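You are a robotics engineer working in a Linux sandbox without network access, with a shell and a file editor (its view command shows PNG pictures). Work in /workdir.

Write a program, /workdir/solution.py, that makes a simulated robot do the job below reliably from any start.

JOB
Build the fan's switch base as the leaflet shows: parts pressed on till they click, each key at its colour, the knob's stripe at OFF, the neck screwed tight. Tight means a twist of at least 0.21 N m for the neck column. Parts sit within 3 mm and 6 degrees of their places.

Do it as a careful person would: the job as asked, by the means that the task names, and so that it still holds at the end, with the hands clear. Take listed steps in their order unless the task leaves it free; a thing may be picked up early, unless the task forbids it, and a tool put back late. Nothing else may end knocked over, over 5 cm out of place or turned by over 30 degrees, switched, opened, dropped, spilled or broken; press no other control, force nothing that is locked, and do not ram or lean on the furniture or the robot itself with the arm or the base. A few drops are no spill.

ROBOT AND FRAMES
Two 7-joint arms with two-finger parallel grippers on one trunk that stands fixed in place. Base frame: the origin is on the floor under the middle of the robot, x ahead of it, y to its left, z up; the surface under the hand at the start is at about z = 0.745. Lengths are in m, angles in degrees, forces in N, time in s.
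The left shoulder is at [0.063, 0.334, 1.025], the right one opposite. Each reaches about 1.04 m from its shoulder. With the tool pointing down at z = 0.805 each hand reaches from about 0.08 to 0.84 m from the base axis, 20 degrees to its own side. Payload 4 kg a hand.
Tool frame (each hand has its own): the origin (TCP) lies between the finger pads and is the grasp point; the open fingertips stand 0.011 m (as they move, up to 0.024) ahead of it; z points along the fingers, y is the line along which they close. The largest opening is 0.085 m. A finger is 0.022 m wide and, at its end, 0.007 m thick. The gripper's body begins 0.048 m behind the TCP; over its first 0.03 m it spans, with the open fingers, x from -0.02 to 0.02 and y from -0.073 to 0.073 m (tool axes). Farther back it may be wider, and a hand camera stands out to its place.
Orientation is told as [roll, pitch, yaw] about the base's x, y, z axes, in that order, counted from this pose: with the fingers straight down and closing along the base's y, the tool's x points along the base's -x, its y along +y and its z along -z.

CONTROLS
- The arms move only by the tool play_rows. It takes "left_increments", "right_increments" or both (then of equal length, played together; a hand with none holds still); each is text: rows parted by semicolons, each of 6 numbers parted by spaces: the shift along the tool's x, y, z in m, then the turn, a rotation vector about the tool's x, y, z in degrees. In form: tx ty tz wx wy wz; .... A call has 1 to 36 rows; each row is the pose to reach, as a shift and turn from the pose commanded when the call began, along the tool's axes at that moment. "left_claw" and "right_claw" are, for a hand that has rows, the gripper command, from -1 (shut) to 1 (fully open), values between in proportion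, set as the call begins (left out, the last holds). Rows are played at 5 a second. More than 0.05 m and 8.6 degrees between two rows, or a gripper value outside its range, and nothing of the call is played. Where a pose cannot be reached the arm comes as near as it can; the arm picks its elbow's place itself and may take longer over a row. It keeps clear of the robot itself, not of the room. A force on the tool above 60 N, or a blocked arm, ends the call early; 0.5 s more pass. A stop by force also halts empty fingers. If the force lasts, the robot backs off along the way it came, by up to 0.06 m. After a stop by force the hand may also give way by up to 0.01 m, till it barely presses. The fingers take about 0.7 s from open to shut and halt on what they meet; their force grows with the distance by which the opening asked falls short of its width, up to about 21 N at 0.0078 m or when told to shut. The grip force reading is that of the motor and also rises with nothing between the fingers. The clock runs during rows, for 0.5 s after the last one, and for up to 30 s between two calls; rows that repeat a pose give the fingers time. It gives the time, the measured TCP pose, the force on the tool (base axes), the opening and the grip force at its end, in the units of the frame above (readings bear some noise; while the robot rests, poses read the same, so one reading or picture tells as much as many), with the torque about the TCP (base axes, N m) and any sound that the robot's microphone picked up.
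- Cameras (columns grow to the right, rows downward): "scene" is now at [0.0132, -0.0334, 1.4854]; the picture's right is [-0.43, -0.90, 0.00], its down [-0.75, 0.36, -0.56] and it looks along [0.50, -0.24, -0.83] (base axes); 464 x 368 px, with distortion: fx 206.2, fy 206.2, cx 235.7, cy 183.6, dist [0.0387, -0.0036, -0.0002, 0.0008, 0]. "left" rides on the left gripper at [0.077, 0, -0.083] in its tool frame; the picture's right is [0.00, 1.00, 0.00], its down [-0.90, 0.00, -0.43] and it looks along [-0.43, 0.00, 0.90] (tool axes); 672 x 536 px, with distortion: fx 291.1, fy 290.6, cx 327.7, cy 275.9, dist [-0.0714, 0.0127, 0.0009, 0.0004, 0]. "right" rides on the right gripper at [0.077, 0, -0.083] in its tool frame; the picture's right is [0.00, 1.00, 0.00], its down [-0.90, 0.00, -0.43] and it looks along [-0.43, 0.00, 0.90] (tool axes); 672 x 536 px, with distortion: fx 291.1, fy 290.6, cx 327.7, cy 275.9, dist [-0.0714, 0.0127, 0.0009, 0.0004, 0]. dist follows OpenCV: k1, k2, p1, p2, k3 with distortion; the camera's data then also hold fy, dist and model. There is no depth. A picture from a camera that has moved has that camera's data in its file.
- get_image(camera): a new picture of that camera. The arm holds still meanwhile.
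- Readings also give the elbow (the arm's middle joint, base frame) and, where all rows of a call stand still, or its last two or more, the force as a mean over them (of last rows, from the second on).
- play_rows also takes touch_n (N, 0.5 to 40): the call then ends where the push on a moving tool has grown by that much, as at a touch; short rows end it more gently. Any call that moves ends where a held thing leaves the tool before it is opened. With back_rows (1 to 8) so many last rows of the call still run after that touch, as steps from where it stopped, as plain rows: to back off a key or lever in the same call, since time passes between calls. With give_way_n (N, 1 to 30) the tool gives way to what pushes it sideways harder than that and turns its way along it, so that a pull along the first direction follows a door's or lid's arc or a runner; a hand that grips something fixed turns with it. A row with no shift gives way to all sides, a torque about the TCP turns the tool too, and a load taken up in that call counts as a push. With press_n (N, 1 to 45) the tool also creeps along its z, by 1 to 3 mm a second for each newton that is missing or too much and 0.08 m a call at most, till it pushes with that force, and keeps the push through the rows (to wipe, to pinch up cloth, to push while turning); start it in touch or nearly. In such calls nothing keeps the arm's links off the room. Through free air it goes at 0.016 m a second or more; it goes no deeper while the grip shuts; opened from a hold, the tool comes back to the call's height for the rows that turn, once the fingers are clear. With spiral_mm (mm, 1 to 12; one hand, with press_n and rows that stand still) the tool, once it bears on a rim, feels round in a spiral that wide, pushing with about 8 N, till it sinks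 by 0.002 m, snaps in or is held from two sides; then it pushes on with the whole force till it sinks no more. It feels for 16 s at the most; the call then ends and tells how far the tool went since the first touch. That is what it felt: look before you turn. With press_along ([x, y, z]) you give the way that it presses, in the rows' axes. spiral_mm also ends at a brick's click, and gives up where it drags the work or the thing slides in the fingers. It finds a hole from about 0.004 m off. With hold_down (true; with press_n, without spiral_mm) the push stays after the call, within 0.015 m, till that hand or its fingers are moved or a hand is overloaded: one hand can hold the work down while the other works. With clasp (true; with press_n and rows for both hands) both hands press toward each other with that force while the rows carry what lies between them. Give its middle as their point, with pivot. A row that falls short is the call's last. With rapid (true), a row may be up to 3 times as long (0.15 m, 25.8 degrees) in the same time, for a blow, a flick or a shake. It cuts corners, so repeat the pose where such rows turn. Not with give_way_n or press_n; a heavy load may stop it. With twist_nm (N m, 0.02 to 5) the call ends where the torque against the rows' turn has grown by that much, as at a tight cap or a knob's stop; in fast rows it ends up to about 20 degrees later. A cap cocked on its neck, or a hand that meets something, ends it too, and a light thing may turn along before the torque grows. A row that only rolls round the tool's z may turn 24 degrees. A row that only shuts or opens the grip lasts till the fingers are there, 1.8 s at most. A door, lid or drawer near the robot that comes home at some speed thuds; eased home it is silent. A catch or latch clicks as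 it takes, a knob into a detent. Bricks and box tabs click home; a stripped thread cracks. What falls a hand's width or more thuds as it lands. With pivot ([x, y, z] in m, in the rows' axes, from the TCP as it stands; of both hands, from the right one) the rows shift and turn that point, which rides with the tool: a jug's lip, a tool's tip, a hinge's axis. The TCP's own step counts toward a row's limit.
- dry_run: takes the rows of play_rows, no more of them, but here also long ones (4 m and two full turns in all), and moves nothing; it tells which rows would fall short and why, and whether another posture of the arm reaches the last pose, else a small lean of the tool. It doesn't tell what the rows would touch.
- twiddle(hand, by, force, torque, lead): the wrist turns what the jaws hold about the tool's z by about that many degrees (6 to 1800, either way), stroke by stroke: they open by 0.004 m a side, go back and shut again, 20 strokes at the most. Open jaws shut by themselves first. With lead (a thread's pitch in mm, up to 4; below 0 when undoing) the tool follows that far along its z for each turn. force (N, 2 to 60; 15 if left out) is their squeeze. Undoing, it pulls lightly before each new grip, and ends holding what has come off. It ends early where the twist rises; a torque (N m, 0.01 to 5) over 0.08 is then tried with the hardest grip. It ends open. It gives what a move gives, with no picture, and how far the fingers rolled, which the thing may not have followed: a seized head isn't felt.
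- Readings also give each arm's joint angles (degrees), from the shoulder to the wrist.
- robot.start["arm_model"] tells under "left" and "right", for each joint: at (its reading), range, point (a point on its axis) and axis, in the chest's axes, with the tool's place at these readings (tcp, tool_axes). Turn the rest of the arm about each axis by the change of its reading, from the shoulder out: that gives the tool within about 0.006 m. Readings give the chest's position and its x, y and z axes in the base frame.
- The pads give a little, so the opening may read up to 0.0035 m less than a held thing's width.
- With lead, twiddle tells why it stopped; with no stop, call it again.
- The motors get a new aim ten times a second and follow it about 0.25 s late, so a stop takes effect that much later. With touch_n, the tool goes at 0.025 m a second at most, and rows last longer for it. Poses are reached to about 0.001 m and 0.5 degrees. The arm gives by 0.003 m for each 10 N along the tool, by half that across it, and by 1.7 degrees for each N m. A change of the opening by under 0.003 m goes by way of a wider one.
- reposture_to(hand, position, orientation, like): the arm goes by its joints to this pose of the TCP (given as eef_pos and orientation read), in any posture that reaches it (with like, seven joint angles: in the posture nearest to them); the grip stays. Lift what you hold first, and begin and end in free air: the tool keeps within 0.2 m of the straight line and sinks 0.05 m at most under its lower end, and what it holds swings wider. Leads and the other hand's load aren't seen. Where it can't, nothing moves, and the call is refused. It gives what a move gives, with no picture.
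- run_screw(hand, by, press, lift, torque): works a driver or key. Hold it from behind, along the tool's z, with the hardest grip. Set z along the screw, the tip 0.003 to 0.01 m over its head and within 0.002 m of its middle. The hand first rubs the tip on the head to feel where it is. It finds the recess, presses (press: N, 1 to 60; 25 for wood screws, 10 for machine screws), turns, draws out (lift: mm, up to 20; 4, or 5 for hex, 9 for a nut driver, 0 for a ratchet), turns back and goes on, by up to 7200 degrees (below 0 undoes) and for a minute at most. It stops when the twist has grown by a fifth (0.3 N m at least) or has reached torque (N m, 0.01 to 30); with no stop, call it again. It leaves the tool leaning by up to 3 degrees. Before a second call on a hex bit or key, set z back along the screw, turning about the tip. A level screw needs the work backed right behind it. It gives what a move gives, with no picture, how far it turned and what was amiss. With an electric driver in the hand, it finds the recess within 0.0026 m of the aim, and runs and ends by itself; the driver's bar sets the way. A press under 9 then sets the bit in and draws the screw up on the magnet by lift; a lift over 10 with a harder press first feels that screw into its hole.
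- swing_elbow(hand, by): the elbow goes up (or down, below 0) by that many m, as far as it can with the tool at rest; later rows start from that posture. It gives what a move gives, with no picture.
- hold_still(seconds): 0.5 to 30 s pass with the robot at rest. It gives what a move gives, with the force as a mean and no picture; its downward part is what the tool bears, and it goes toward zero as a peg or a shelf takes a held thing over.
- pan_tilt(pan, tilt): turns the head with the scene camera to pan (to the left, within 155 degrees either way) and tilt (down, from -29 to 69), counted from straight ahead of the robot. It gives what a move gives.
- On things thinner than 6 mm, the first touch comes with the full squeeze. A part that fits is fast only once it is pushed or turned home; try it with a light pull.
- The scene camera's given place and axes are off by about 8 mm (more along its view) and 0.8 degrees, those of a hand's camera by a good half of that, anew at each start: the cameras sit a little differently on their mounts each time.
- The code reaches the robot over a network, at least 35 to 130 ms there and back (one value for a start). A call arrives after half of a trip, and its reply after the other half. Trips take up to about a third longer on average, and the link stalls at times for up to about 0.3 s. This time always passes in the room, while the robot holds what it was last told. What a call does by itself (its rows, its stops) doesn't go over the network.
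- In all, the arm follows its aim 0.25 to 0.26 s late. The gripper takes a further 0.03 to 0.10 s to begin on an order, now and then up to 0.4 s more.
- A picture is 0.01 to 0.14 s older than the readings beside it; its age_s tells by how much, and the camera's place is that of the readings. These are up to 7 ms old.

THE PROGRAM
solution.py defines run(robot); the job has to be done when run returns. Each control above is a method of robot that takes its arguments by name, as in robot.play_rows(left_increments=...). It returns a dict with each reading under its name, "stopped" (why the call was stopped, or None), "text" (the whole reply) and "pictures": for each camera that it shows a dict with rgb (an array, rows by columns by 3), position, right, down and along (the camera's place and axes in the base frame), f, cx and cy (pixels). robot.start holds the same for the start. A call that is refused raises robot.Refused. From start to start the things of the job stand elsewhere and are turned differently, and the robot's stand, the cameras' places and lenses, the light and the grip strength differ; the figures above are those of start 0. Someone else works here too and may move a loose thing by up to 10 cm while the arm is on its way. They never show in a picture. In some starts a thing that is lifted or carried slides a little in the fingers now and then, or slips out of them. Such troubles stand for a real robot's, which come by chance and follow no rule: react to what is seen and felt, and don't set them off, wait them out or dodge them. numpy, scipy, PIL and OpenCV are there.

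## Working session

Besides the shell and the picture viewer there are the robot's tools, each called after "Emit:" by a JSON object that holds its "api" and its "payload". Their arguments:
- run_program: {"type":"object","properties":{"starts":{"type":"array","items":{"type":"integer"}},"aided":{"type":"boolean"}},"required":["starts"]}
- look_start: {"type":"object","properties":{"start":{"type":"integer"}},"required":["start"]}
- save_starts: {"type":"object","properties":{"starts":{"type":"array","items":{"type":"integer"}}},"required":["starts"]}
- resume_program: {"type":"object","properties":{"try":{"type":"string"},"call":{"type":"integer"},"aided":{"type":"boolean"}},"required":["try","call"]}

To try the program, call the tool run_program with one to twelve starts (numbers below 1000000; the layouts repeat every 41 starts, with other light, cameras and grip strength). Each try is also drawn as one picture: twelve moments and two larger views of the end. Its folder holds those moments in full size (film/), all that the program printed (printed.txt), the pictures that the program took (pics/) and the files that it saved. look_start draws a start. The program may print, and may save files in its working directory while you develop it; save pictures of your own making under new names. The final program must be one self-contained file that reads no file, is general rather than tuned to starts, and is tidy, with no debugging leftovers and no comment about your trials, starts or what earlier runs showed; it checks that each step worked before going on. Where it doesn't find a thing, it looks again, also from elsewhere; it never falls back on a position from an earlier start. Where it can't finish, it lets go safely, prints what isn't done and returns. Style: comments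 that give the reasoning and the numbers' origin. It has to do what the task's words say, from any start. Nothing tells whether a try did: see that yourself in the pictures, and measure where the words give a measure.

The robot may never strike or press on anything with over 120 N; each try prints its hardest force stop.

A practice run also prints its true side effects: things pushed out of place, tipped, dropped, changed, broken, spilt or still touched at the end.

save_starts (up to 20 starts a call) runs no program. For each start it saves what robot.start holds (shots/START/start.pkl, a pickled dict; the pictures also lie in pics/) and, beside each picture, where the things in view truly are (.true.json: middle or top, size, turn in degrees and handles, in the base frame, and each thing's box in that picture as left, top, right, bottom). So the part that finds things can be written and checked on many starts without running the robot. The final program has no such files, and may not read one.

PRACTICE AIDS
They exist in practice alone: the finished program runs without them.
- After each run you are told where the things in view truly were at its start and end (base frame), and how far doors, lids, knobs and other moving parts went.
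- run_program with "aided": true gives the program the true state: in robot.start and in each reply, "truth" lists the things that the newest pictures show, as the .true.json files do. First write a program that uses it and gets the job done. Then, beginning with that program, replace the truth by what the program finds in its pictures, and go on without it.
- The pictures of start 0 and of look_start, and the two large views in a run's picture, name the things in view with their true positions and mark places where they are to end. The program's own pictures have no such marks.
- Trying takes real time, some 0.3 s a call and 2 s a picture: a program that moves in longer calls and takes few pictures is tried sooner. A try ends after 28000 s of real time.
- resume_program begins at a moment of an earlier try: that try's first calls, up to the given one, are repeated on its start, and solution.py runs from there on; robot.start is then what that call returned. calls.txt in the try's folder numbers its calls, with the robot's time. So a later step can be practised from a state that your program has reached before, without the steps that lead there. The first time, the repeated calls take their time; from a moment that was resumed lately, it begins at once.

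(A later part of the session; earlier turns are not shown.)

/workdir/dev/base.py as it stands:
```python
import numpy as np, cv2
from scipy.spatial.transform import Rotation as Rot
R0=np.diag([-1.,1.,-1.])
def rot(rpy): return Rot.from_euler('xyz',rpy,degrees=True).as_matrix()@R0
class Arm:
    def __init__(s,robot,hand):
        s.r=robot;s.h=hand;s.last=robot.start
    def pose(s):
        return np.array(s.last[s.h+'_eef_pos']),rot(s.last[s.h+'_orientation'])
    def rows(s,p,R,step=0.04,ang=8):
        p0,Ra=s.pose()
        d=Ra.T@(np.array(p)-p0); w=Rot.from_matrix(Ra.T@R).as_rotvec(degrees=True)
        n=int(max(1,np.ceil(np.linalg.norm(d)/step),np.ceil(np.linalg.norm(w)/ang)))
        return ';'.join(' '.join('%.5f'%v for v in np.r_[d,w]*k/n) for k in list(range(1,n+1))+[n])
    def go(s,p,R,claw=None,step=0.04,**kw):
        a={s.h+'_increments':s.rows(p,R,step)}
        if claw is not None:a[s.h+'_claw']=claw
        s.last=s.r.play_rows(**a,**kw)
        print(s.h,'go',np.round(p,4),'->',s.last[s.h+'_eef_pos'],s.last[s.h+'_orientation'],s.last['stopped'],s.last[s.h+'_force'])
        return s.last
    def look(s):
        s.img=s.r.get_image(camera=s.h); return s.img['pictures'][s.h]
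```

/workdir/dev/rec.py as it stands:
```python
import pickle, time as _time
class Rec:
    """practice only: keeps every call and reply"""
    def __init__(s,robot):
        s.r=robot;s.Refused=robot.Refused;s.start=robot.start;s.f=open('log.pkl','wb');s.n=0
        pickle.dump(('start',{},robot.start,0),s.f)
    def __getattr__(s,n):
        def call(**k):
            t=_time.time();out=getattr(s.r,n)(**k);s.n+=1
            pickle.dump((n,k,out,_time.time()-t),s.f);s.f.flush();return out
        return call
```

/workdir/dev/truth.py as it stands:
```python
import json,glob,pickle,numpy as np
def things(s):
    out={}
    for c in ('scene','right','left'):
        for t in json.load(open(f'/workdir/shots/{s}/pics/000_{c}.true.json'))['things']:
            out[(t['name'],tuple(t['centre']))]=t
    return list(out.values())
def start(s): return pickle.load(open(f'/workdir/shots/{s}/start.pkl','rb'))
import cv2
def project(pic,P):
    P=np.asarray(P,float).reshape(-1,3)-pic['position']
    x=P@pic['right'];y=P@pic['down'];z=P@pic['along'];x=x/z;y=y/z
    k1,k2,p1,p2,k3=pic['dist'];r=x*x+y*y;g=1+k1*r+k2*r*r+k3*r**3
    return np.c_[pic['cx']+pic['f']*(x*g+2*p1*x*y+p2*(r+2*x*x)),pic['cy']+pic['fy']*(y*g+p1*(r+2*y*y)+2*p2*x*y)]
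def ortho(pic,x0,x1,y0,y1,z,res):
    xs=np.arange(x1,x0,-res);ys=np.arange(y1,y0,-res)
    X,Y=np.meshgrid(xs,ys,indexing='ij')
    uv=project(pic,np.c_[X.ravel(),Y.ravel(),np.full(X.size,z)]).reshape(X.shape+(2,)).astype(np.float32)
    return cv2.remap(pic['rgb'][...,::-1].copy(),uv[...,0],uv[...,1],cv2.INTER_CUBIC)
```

Emit:
{"api": "run_program", "payload": {"starts": [31,20], "aided": true}}

```text
start 31: the program ran to its end; ended at 176 s after 161 calls; force stops 0; side effects: none; picture: runs/007_start31/film.png
truly, at the start (base frame, m): iron ballast weight middle [0.658, -0.111, 0.765], turned 30.0 degrees; top panel middle [0.711, -0.545, 0.764], turned -90.0 degrees; capacitor middle [0.79, -0.341, 0.766], turned -118.0 degrees; key switch block middle [0.498, -0.276, 0.772], turned -39.0 degrees; clockwork timer middle [0.691, -0.002, 0.774], turned 66.0 degrees; neck column middle [0.841, -0.055, 0.787], turned -141.0 degrees; speed key middle [0.505, -0.589, 0.756], turned 8.0 degrees; speed key middle [0.492, -0.45, 0.752], turned -139.0 degrees; speed key middle [0.484, -0.718, 0.752], turned -76.0 degrees; speed key middle [0.435, -0.493, 0.752], turned -61.0 degrees; timer knob middle [0.646, -0.189, 0.762], turned 49.0 degrees; lamp lens middle [0.608, -0.048, 0.761], turned 17.0 degrees; yellow t-shirt middle [0.611, 0.208, 0.777], its own corners (two of the hem, then the upper outer ends) [[0.59, 0.265, 0.746], [0.637, 0.215, 0.746], [0.601, 0.102, 0.749], [0.575, 0.18, 0.746]], the middle of its top edge [0.578, 0.193, 0.804], 18% lying open; desk fan foot middle [0.663, -0.33, 0.785], turned -90.0 degrees; switch parts board middle [0.663, -0.33, 0.749], turned -90.0 degrees
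truly, at the end (base frame, m): iron ballast weight middle [0.658, -0.111, 0.765], turned 30.0 degrees; top panel middle [0.711, -0.545, 0.764], turned -90.0 degrees; capacitor middle [0.79, -0.341, 0.766], turned -118.0 degrees; key switch block middle [0.498, -0.276, 0.772], turned -39.0 degrees; clockwork timer middle [0.691, -0.002, 0.774], turned 66.0 degrees; neck column middle [0.841, -0.055, 0.787], turned -141.0 degrees; speed key middle [0.505, -0.589, 0.756], turned 8.0 degrees; speed key middle [0.492, -0.45, 0.752], turned -139.0 degrees; speed key middle [0.435, -0.493, 0.752], turned -61.0 degrees; timer knob middle [0.646, -0.189, 0.762], turned 49.0 degrees; lamp lens middle [0.608, -0.048, 0.761], turned 17.0 degrees; desk fan foot middle [0.663, -0.33, 0.785], turned -90.0 degrees; switch parts board middle [0.663, -0.33, 0.749], turned -90.0 degrees; yellow t-shirt middle [0.611, 0.208, 0.777], its own corners (two of the hem, then the upper outer ends) [[0.59, 0.265, 0.746], [0.637, 0.215, 0.746], [0.601, 0.102, 0.749], [0.575, 0.18, 0.746]], the middle of its top edge [0.578, 0.193, 0.804], 18% lying open
3051  0.865 ] -> [0.6626, -0.3035, 0.865] [-0.1, 0.0, -90.0] None [-0.9, 1.2, -0.9]
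[19.8, 52.3, 38.1, 66.2, -31.1, 71.3, 106.8]
right go [ 0.6626 -0.3035  0.89  ] -> [0.663, -0.303, 0.8897] [-0.1, 0.0, -90.1] None [1.0, 0.6, 0.7]
right go [ 0.711 -0.507  0.89 ] -> [0.7093, -0.5105, 0.8927] [0.2, -0.2, -89.6] None [-0.4, -0.6, -0.8]
top panel 270 32
right go [ 0.711 -0.507  0.865] -> [0.7124, -0.5066, 0.8637] [-0.2, 0.0, -90.1] None [-1.1, -0.3, -0.1]
[-4.8, 62.8, 36.1, 40.4, -31.8, 83.4, 117.3]
right go [ 0.7124 -0.5066  0.89  ] -> [0.7132, -0.5065, 0.8909] [0.4, 0.2, -90.1] None [0.1, 0.1, 0.6]
right go [ 0.658  -0.1018  0.89  ] -> [0.6583, -0.1027, 0.8857] [-0.3, -0.1, -90.0] None [-0.5, 0.2, 0.2]
iron ballast weight 270 32
right go [ 0.658  -0.1018  0.82  ] -> [0.658, -0.1006, 0.8211] [0.1, 0.0, -90.1] None [-0.3, -0.2, -0.4]
[35.3, 59.6, 36.1, 57.8, -32.4, 71.2, 86.4]
right go [ 0.658  -0.1006  0.89  ] -> [0.6552, -0.1002, 0.8924] [0.2, 0.0, -90.1] None [-0.2, -0.6, 0.0]
timer knob 270 32
right go [ 0.646  -0.1685  0.835 ] -> [0.6481, -0.1678, 0.836] [0.0, 0.1, -90.0] None [0.5, 0.1, -0.2]
[32.1, 54.9, 37.3, 66.3, -32.3, 68.6, 94.5]
right go [ 0.6481 -0.1678  0.89  ] -> [0.6508, -0.1674, 0.8896] [0.1, 0.0, -90.0] None [-0.3, 0.3, 0.1]
right go [ 0.608  -0.0394  0.89  ] -> [0.6065, -0.0359, 0.8882] [0.0, -0.1, -89.8] None [-1.2, 0.2, 0.1]
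lamp lens 270 32
right go [ 0.608  -0.0394  0.815 ] -> [0.6064, -0.0425, 0.8168] [-0.1, -0.1, -89.9] None [0.0, -0.2, 0.6]
[43.6, 57.0, 36.0, 65.0, -32.3, 67.4, 81.8]
right go [ 0.6064 -0.0425  0.89  ] -> [0.6069, -0.0444, 0.8901] [-0.1, -0.1, -89.9] None [-0.4, 0.2, -0.4]
right go [ 0.498  -0.2618  0.89  ] -> [0.4957, -0.2601, 0.8892] [0.0, 0.1, -90.3] None [0.6, 0.2, 0.0]
key switch block 270 32
right go [ 0.498  -0.2618  0.835 ] -> [0.498, -0.2635, 0.8334] [-0.2, 0.0, -89.8] None [-0.1, -0.5, -0.9]
[33.5, 37.4, 37.6, 105.1, -29.9, 48.0, 109.3]
right go [ 0.498  -0.2635  0.89  ] -> [0.4992, -0.2623, 0.8916] [0.0, 0.1, -90.3] None [0.3, -0.7, 0.6]
right go [ 0.4992 -0.2623  0.89  ] -> [0.5001, -0.2618, 0.8893] [0.0, 0.1, -89.8] None [0.8, -0.3, 0.7]
right go [ 0.5001 -0.2618  0.89  ] -> [0.5001, -0.2618, 0.8894] [0.0, 0.1, -89.8] None [0.1, -0.3, -0.1]
right go [ 0.435  -0.4788  0.89  ] -> [0.4322, -0.4775, 0.8881] [0.0, 0.1, -90.1] None [0.1, 0.5, 0.1]
speed key 270 32
right go [ 0.435  -0.4788  0.815 ] -> [0.437, -0.4822, 0.8169] [0.1, -0.2, -90.1] None [0.0, -0.6, 1.0]
[4.0, 35.8, 37.5, 113.4, -32.4, 41.4, 143.1]

start 20: the program ran to its end; ended at 196 s after 173 calls; force stops 0; side effects: none; picture: runs/007_start20/film.png
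truly, at the start (base frame, m): iron ballast weight middle [0.79, -0.062, 0.765], turned 107.0 degrees; top panel middle [0.753, -0.62, 0.764], turned -112.0 degrees; capacitor middle [0.558, -0.219, 0.762], turned 170.0 degrees; key switch block middle [0.506, -0.011, 0.755], turned 27.0 degrees; clockwork timer middle [0.632, -0.028, 0.774], turned 52.0 degrees; neck column middle [0.649, -0.112, 0.796], turned 46.0 degrees; speed key middle [0.476, -0.434, 0.752], turned 89.0 degrees; speed key middle [0.601, -0.354, 0.761], turned -41.0 degrees; speed key middle [0.507, -0.539, 0.752], turned 129.0 degrees; speed key middle [0.532, -0.437, 0.752], turned -65.0 degrees; timer knob middle [0.547, -0.126, 0.753], turned -118.0 degrees; lamp lens middle [0.527, -0.288, 0.752], turned 146.0 degrees; desk fan foot middle [0.713, -0.28, 0.785], turned -90.0 degrees; yellow t-shirt middle [0.661, 0.258, 0.777], its own corners (two of the hem, then the upper outer ends) [[0.64, 0.315, 0.746], [0.687, 0.265, 0.746], [0.651, 0.152, 0.749], [0.625, 0.23, 0.746]], the middle of its top edge [0.628, 0.243, 0.804], 18% lying open; switch parts board middle [0.713, -0.28, 0.749], turned -90.0 degrees
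truly, at the end (base frame, m): iron ballast weight middle [0.79, -0.062, 0.765], turned 107.0 degrees; top panel middle [0.753, -0.62, 0.764], turned -112.0 degrees; capacitor middle [0.558, -0.219, 0.762], turned 170.0 degrees; key switch block middle [0.506, -0.011, 0.755], turned 27.0 degrees; clockwork timer middle [0.632, -0.028, 0.774], turned 52.0 degrees; neck column middle [0.649, -0.112, 0.796], turned 46.0 degrees; speed key middle [0.498, -0.381, 0.752], turned 88.0 degrees; speed key middle [0.601, -0.354, 0.761], turned -41.0 degrees; speed key middle [0.507, -0.539, 0.752], turned 129.0 degrees; speed key middle [0.532, -0.437, 0.752], turned -65.0 degrees; timer knob middle [0.547, -0.126, 0.753], turned -118.0 degrees; lamp lens middle [0.527, -0.288, 0.752], turned 146.0 degrees; desk fan foot middle [0.713, -0.28, 0.785], turned -90.0 degrees; switch parts board middle [0.713, -0.28, 0.749], turned -90.0 degrees; switch base leaflet middle [0.97, -0.169, 0.878], turned -91.0 degrees; yellow t-shirt middle [0.661, 0.258, 0.777], its own corners (two of the hem, then the upper outer ends) [[0.64, 0.315, 0.746], [0.687, 0.265, 0.746], [0.651, 0.152, 0.749], [0.625, 0.23, 0.746]], the middle of its top edge [0.628, 0.243, 0.804], 18% lying open
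.547  -0.1093  0.89  ] -> [0.5455, -0.1086, 0.8903] [-0.1, 0.2, -89.8] None [-0.7, 0.2, -0.9]
timer knob 270 32
right go [ 0.547  -0.0812  0.865 ] -> [0.5476, -0.0822, 0.8636] [0.0, -0.1, -89.9] None [-0.3, 0.2, 0.6]
[63.0, 67.8, 86.9, 81.8, -67.5, 90.2, 108.4]
right go [ 0.5476 -0.0822  0.89  ] -> [0.548, -0.082, 0.8905] [0.1, 0.0, -89.9] None [-1.5, 0.3, 0.4]
right go [ 0.527  -0.2738  0.89  ] -> [0.5255, -0.2739, 0.8914] [0.1, 0.2, -90.2] None [0.3, 0.5, 0.2]
lamp lens 270 32
right go [ 0.527  -0.2738  0.815 ] -> [0.5267, -0.2736, 0.8146] [-0.2, 0.1, -90.2] None [-0.1, -0.1, -0.1]
[49.2, 67.5, 84.6, 101.3, -68.6, 81.0, 139.1]
right go [ 0.5267 -0.2736  0.89  ] -> [0.5279, -0.2737, 0.8904] [0.0, 0.1, -89.8] None [0.1, 0.9, 0.2]
right go [0.506  0.0139 0.89  ] -> [0.5047, 0.0146, 0.888] [-0.1, -0.3, -89.9] None [-0.1, -0.5, 0.7]
key switch block 270 32
right go [0.506  0.0139 0.835 ] -> [0.506, 0.0133, 0.834] [0.0, 0.1, -89.9] None [0.6, -0.4, 0.6]
[72.2, 72.0, 86.8, 79.8, -71.9, 90.2, 97.2]
right go [0.506  0.0133 0.89  ] -> [0.5062, 0.0133, 0.8917] [0.1, 0.1, -90.0] None [0.7, -0.6, -0.7]
right go [ 0.632 -0.015  0.89 ] -> [0.632, -0.0159, 0.8888] [0.0, -0.1, -90.0] None [0.1, 0.6, 0.5]
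clockwork timer 270 32
right go [0.632  0.0037 0.865 ] -> [0.6325, 0.0042, 0.8654] [0.1, -0.1, -90.0] None [0.1, 0.2, 0.3]
[51.4, 72.8, 83.2, 47.0, -72.7, 96.8, 85.6]
right go [0.6325 0.0042 0.89  ] -> [0.6326, 0.0037, 0.8897] [0.1, -0.1, -90.0] None [-0.8, -1.3, 1.1]
right go [ 0.558  -0.2079  0.89  ] -> [0.5555, -0.2078, 0.891] [-0.4, 0.2, -90.0] None [0.6, -0.1, 0.2]
capacitor 270 32
right go [ 0.558  -0.2079  0.82  ] -> [0.5591, -0.2073, 0.8198] [0.0, -0.1, -90.0] None [-0.5, 0.3, -0.7]
[53.0, 70.3, 85.7, 91.9, -70.3, 85.3, 127.3]
right go [ 0.5591 -0.2073  0.89  ] -> [0.5591, -0.2074, 0.8896] [0.1, 0.0, -90.0] None [0.1, 0.6, -0.1]
right go [ 0.532  -0.4228  0.89  ] -> [0.532, -0.4224, 0.8907] [0.1, 0.0, -90.0] None [0.5, -0.1, 0.6]
speed key 270 32
right go [ 0.532  -0.4228  0.815 ] -> [0.5325, -0.4228, 0.8149] [0.0, 0.0, -90.0] None [0.5, 0.7, -0.3]
[30.3, 67.0, 83.2, 99.2, -68.0, 80.2, 155.5]
right go [ 0.5325 -0.4228  0.89  ] -> [0.5325, -0.4225, 0.8895] [0.1, -0.1, -90.1] None [0.0, -0.7, -0.4]
right go [ 0.649  -0.0878  0.89  ] -> [0.6474, -0.0882, 0.8906] [-0.1, 0.1, -90.1] None [-0.4, -0.6, -0.4]
neck column 270 32
right go [ 0.649 -0.094  0.865] -> [0.6496, -0.0949, 0.8641] [0.0, 0.2, -90.1] None [0.4, -0.3, 0.2]
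[47.1, 71.1, 83.0, 57.4, -70.6, 94.5, 99.8]
```

```bash
cd /workdir; ls runs; for r in runs/*start31; do ls $r; head -c 2500 $r/printed.txt; done
```

```text
002_start1
005_start0
006_start0
007_start20
007_start31
calls.txt
film
film.png
log.pkl
pics
printed.txt
solution.py
left go [0.42 0.33 1.05] -> [0.4229, 0.3322, 1.0494] [0.1, -0.1, -30.0] None [-0.4, 0.2, -0.3]
{'stopped': None, 'text': 'right hand would fall short: row 1, 3 (row 1: joint 6, 7 at its end (1 is at the shoulder); short by 0.001 m and 7.0 degrees; no clear posture reaches the last pose from here)', 'right hand would fall short': 'row 1, 3 (row 1: joint 6, 7 at its end (1 is at the shoulder); short by 0.001 m and 7.0 degrees; no clear posture reaches the last pose from here)', 'truth': [{'name': 'iron ballast weight', 'centre': [0.658, -0.111, 0.765], 'size': [0.036, 0.07, 0.022], 'yaw': 30.0, 'tilt': 0, 'foot_top_z': [0.754, 0.776]}, {'name': 'top panel', 'centre': [0.711, -0.545, 0.764], 'size': [0.177, 0.157, 0.021], 'yaw': -90.0, 'tilt': 0, 'foot_top_z': [0.754, 0.775]}, {'name': 'capacitor', 'centre': [0.79, -0.341, 0.766], 'size': [0.036, 0.013, 0.024], 'yaw': -118.0, 'tilt': 0, 'foot_top_z': [0.754, 0.778]}, {'name': 'key switch block', 'centre': [0.498, -0.276, 0.772], 'size': [0.116, 0.02, 0.041], 'yaw': -39.0, 'tilt': 7, 'foot_top_z': [0.745, 0.798]}, {'name': 'clockwork timer', 'centre': [0.691, -0.002, 0.774], 'size': [0.048, 0.04, 0.041], 'yaw': 66.0, 'tilt': 0, 'foot_top_z': [0.754, 0.795]}, {'name': 'neck column', 'centre': [0.841, -0.055, 0.787], 'size': [0.032, 0.032, 0.084], 'yaw': -141.0, 'tilt': 0, 'foot_top_z': [0.745, 0.829]}, {'name': 'speed key', 'centre': [0.505, -0.589, 0.756], 'size': [0.023, 0.028, 0.014], 'yaw': 8.0, 'tilt': 90, 'foot_top_z': [0.745, 0.768]}, {'name': 'speed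 key', 'centre': [0.492, -0.45, 0.752], 'size': [0.023, 0.028, 0.014], 'yaw': -139.0, 'tilt': 0, 'foot_top_z': [0.745, 0.759]}, {'name': 'speed key', 'centre': [0.484, -0.718, 0.752], 'size': [0.023, 0.028, 0.014], 'yaw': -76.0, 'tilt': 0, 'foot_top_z': [0.745, 0.759]}, {'name': 'speed key', 'centre': [0.435, -0.493, 0.752], 'size': [0.023, 0.028, 0.014], 'yaw': -61.0, 'tilt': 0, 'foot_top_z': [0.745, 0.759]}, {'name': 'timer knob', 'centre': [0.646, -0.189, 0.762], 'size': [0.032, 0.032, 0.017], 'yaw': 49.0, 'tilt': 0, 'foot_top_z': [0.754, 0.771]}, {'name': 'lamp lens', 'centre': [0.608, -0.048, 0.761], 'size': [0.016, 0.016, 0.015], 'yaw': 17.0, 'tilt': 0, 'foot_top_z': [0.754, 0.769]}, {'name': 'yellow t-shirt', 'centre': [0.611, 0.208, 0.777], 'corners': [[0.512, 0.236, 0.765], [0.621, 0.084, 0.75], [0.733, 0.188, 0.755], [0.566, 0.297, 0.789]], 'top_z': 0.837, 'own_corners': [[0.59, 0.265, 0.746], [0.637, 0.215, 0.746], [0.601, 0.102, 0.749], [0.575, 0.
```

```bash
cd /workdir/dev; cat >> truth.py <<'E'
def log(run):
    out=[]
    with open(f'/workdir/runs/{run}/log.pkl','rb') as f:
        while True:
            try: out.append(pickle.load(f))
            except EOFError: return out
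E
python3 -c "
from truth import *
from base import *
L=log('007_start31')
last=L[0][2]
import collections
tt=collections.defaultdict(list)
o=[]
for n,k,r,t in L[1:]:
    tt[n].append(t)
    if n=='play_rows': last=r
    if n=='dry_run': print(r['text'])
    if n=='get_image':
        p=r['pictures']['right'];R=rot(last['right_orientation']);t=R.T@(p['position']-last['right_eef_pos'])
        Rc=R.T@np.c_[p['right'],p['down'],p['along']]
        o.append(np.r_[t*1000,Rot.from_matrix(Rc).as_euler('zyx',degrees=True)])
o=np.array(o);np.set_printoptions(precision=2,suppress=True,linewidth=150);print(o[:14]);print(o.mean(0),o.std(0))
print({n:(len(v),round(np.mean(v),2)) for n,v in tt.items()}); print(last['pictures'].keys())
"
```

```text
right hand would fall short: row 1, 3 (row 1: joint 6, 7 at its end (1 is at the shoulder); short by 0.001 m and 7.0 degrees; no clear posture reaches the last pose from here)
right hand would fall short: row 1 (row 1: joint 6, 7 at its end (1 is at the shoulder); short by 0.002 m and 26.0 degrees; another posture of the arm reaches the last pose)
every row is in reach
every row is in reach
[[ 76.99  -0.01 -83.03  89.92 -25.53  -0.03]
 [ 77.3   -0.09 -83.    89.96 -25.6    0.04]
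 [ 77.01  -0.17 -83.27  89.96 -25.53  -0.07]
 [ 76.74  -0.21 -83.3   89.86 -25.48  -0.05]
 [ 77.1   -0.3  -83.    89.89 -25.59  -0.05]
 [ 76.86  -0.2  -83.03  89.89 -25.57  -0.04]
 [ 77.24   0.16 -83.1   89.93 -25.56  -0.01]
 [ 76.86  -0.08 -83.03  89.95 -25.53  -0.06]
 [ 77.    -0.08 -83.1   89.96 -25.57  -0.06]
 [ 77.26   0.01 -83.43  89.93 -25.46  -0.01]
 [ 77.35   0.01 -83.04  89.87 -25.56  -0.03]
 [ 77.24  -0.19 -82.87  89.92 -25.61  -0.05]
 [ 77.06   0.31 -83.03  89.91 -25.5   -0.05]
 [ 77.05   0.2  -83.17  89.94 -25.47   0.07]]
[ 76.88  -0.01 -83.12  89.92 -25.48  -0.03] [0.23 0.19 0.19 0.03 0.06 0.05]
{'play_rows': (114, np.float64(1.89)), 'dry_run': (4, np.float64(0.55)), 'get_image': (43, np.float64(1.5))}
dict_keys([])
```

```bash
cd /workdir/dev; cat >> truth.py <<'E'
def pics(run,cam='right'):
    return [r['pictures'][cam] for n,k,r,t in log(run) if n=='get_image' and cam in r['pictures']]
def crops(P,c,rad,size=300,maxd=0.2,n=8):
    out=[]
    for i,p in enumerate(P):
        d=(np.array(c)-p['position']);z=d@p['along']
        if z<0.05 or np.linalg.norm(d)>maxd: continue
        u=project(p,c)[0];r=rad*p['f']/z
        if not(r<u[0]<672-r and r<u[1]<345-r*0.5): continue
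        k=size/(2*r);M=np.array([[-k,0,size/2+k*u[0]],[0,-k,size/2+k*u[1]]])
        a=cv2.warpAffine(p['rgb'][...,::-1].copy(),M,(size,size),flags=cv2.INTER_LANCZOS4)
        cv2.putText(a,str(i),(3,15),0,0.5,(0,0,255),1);out.append((np.linalg.norm(d),a))
    out.sort(key=lambda x:x[0]);out=[a for _,a in out[:n]]
    return out+[np.zeros((size,size,3),np.uint8)]*(n-len(out))
E
python3 -c "
from truth import *
A=pics('007_start31');B=pics('007_start20')
rows=[crops(A,[0.658,-0.111,0.765],0.05,n=5),crops(A,[0.498,-0.276,0.772],0.07,n=5),crops(B,[0.506,-0.011,0.755],0.07,n=5),crops(B,[0.632,-0.028,0.774],0.04,n=5,maxd=0.25),crops(B,[0.558,-0.219,0.762],0.028,n=5)]
g=lambda a:(255*(a/255.)**0.7).astype(np.uint8)
cv2.imwrite('v1.png',g(np.vstack([np.hstack(r) for r in rows])))
rows=[crops(A,[0.646,-0.189,0.762],0.025,n=5),crops(A,[0.608,-0.048,0.761],0.015,n=5),crops(B,[0.532,-0.437,0.752],0.025,n=5),crops(A,[0.505,-0.589,0.756],0.025,n=5,maxd=0.3),crops(B,[0.649,-0.112,0.80],0.05,n=5,maxd=0.25)]
cv2.imwrite('v2.png',g(np.vstack([np.hstack(r) for r in rows])))
"
```

```text
(no output)
```

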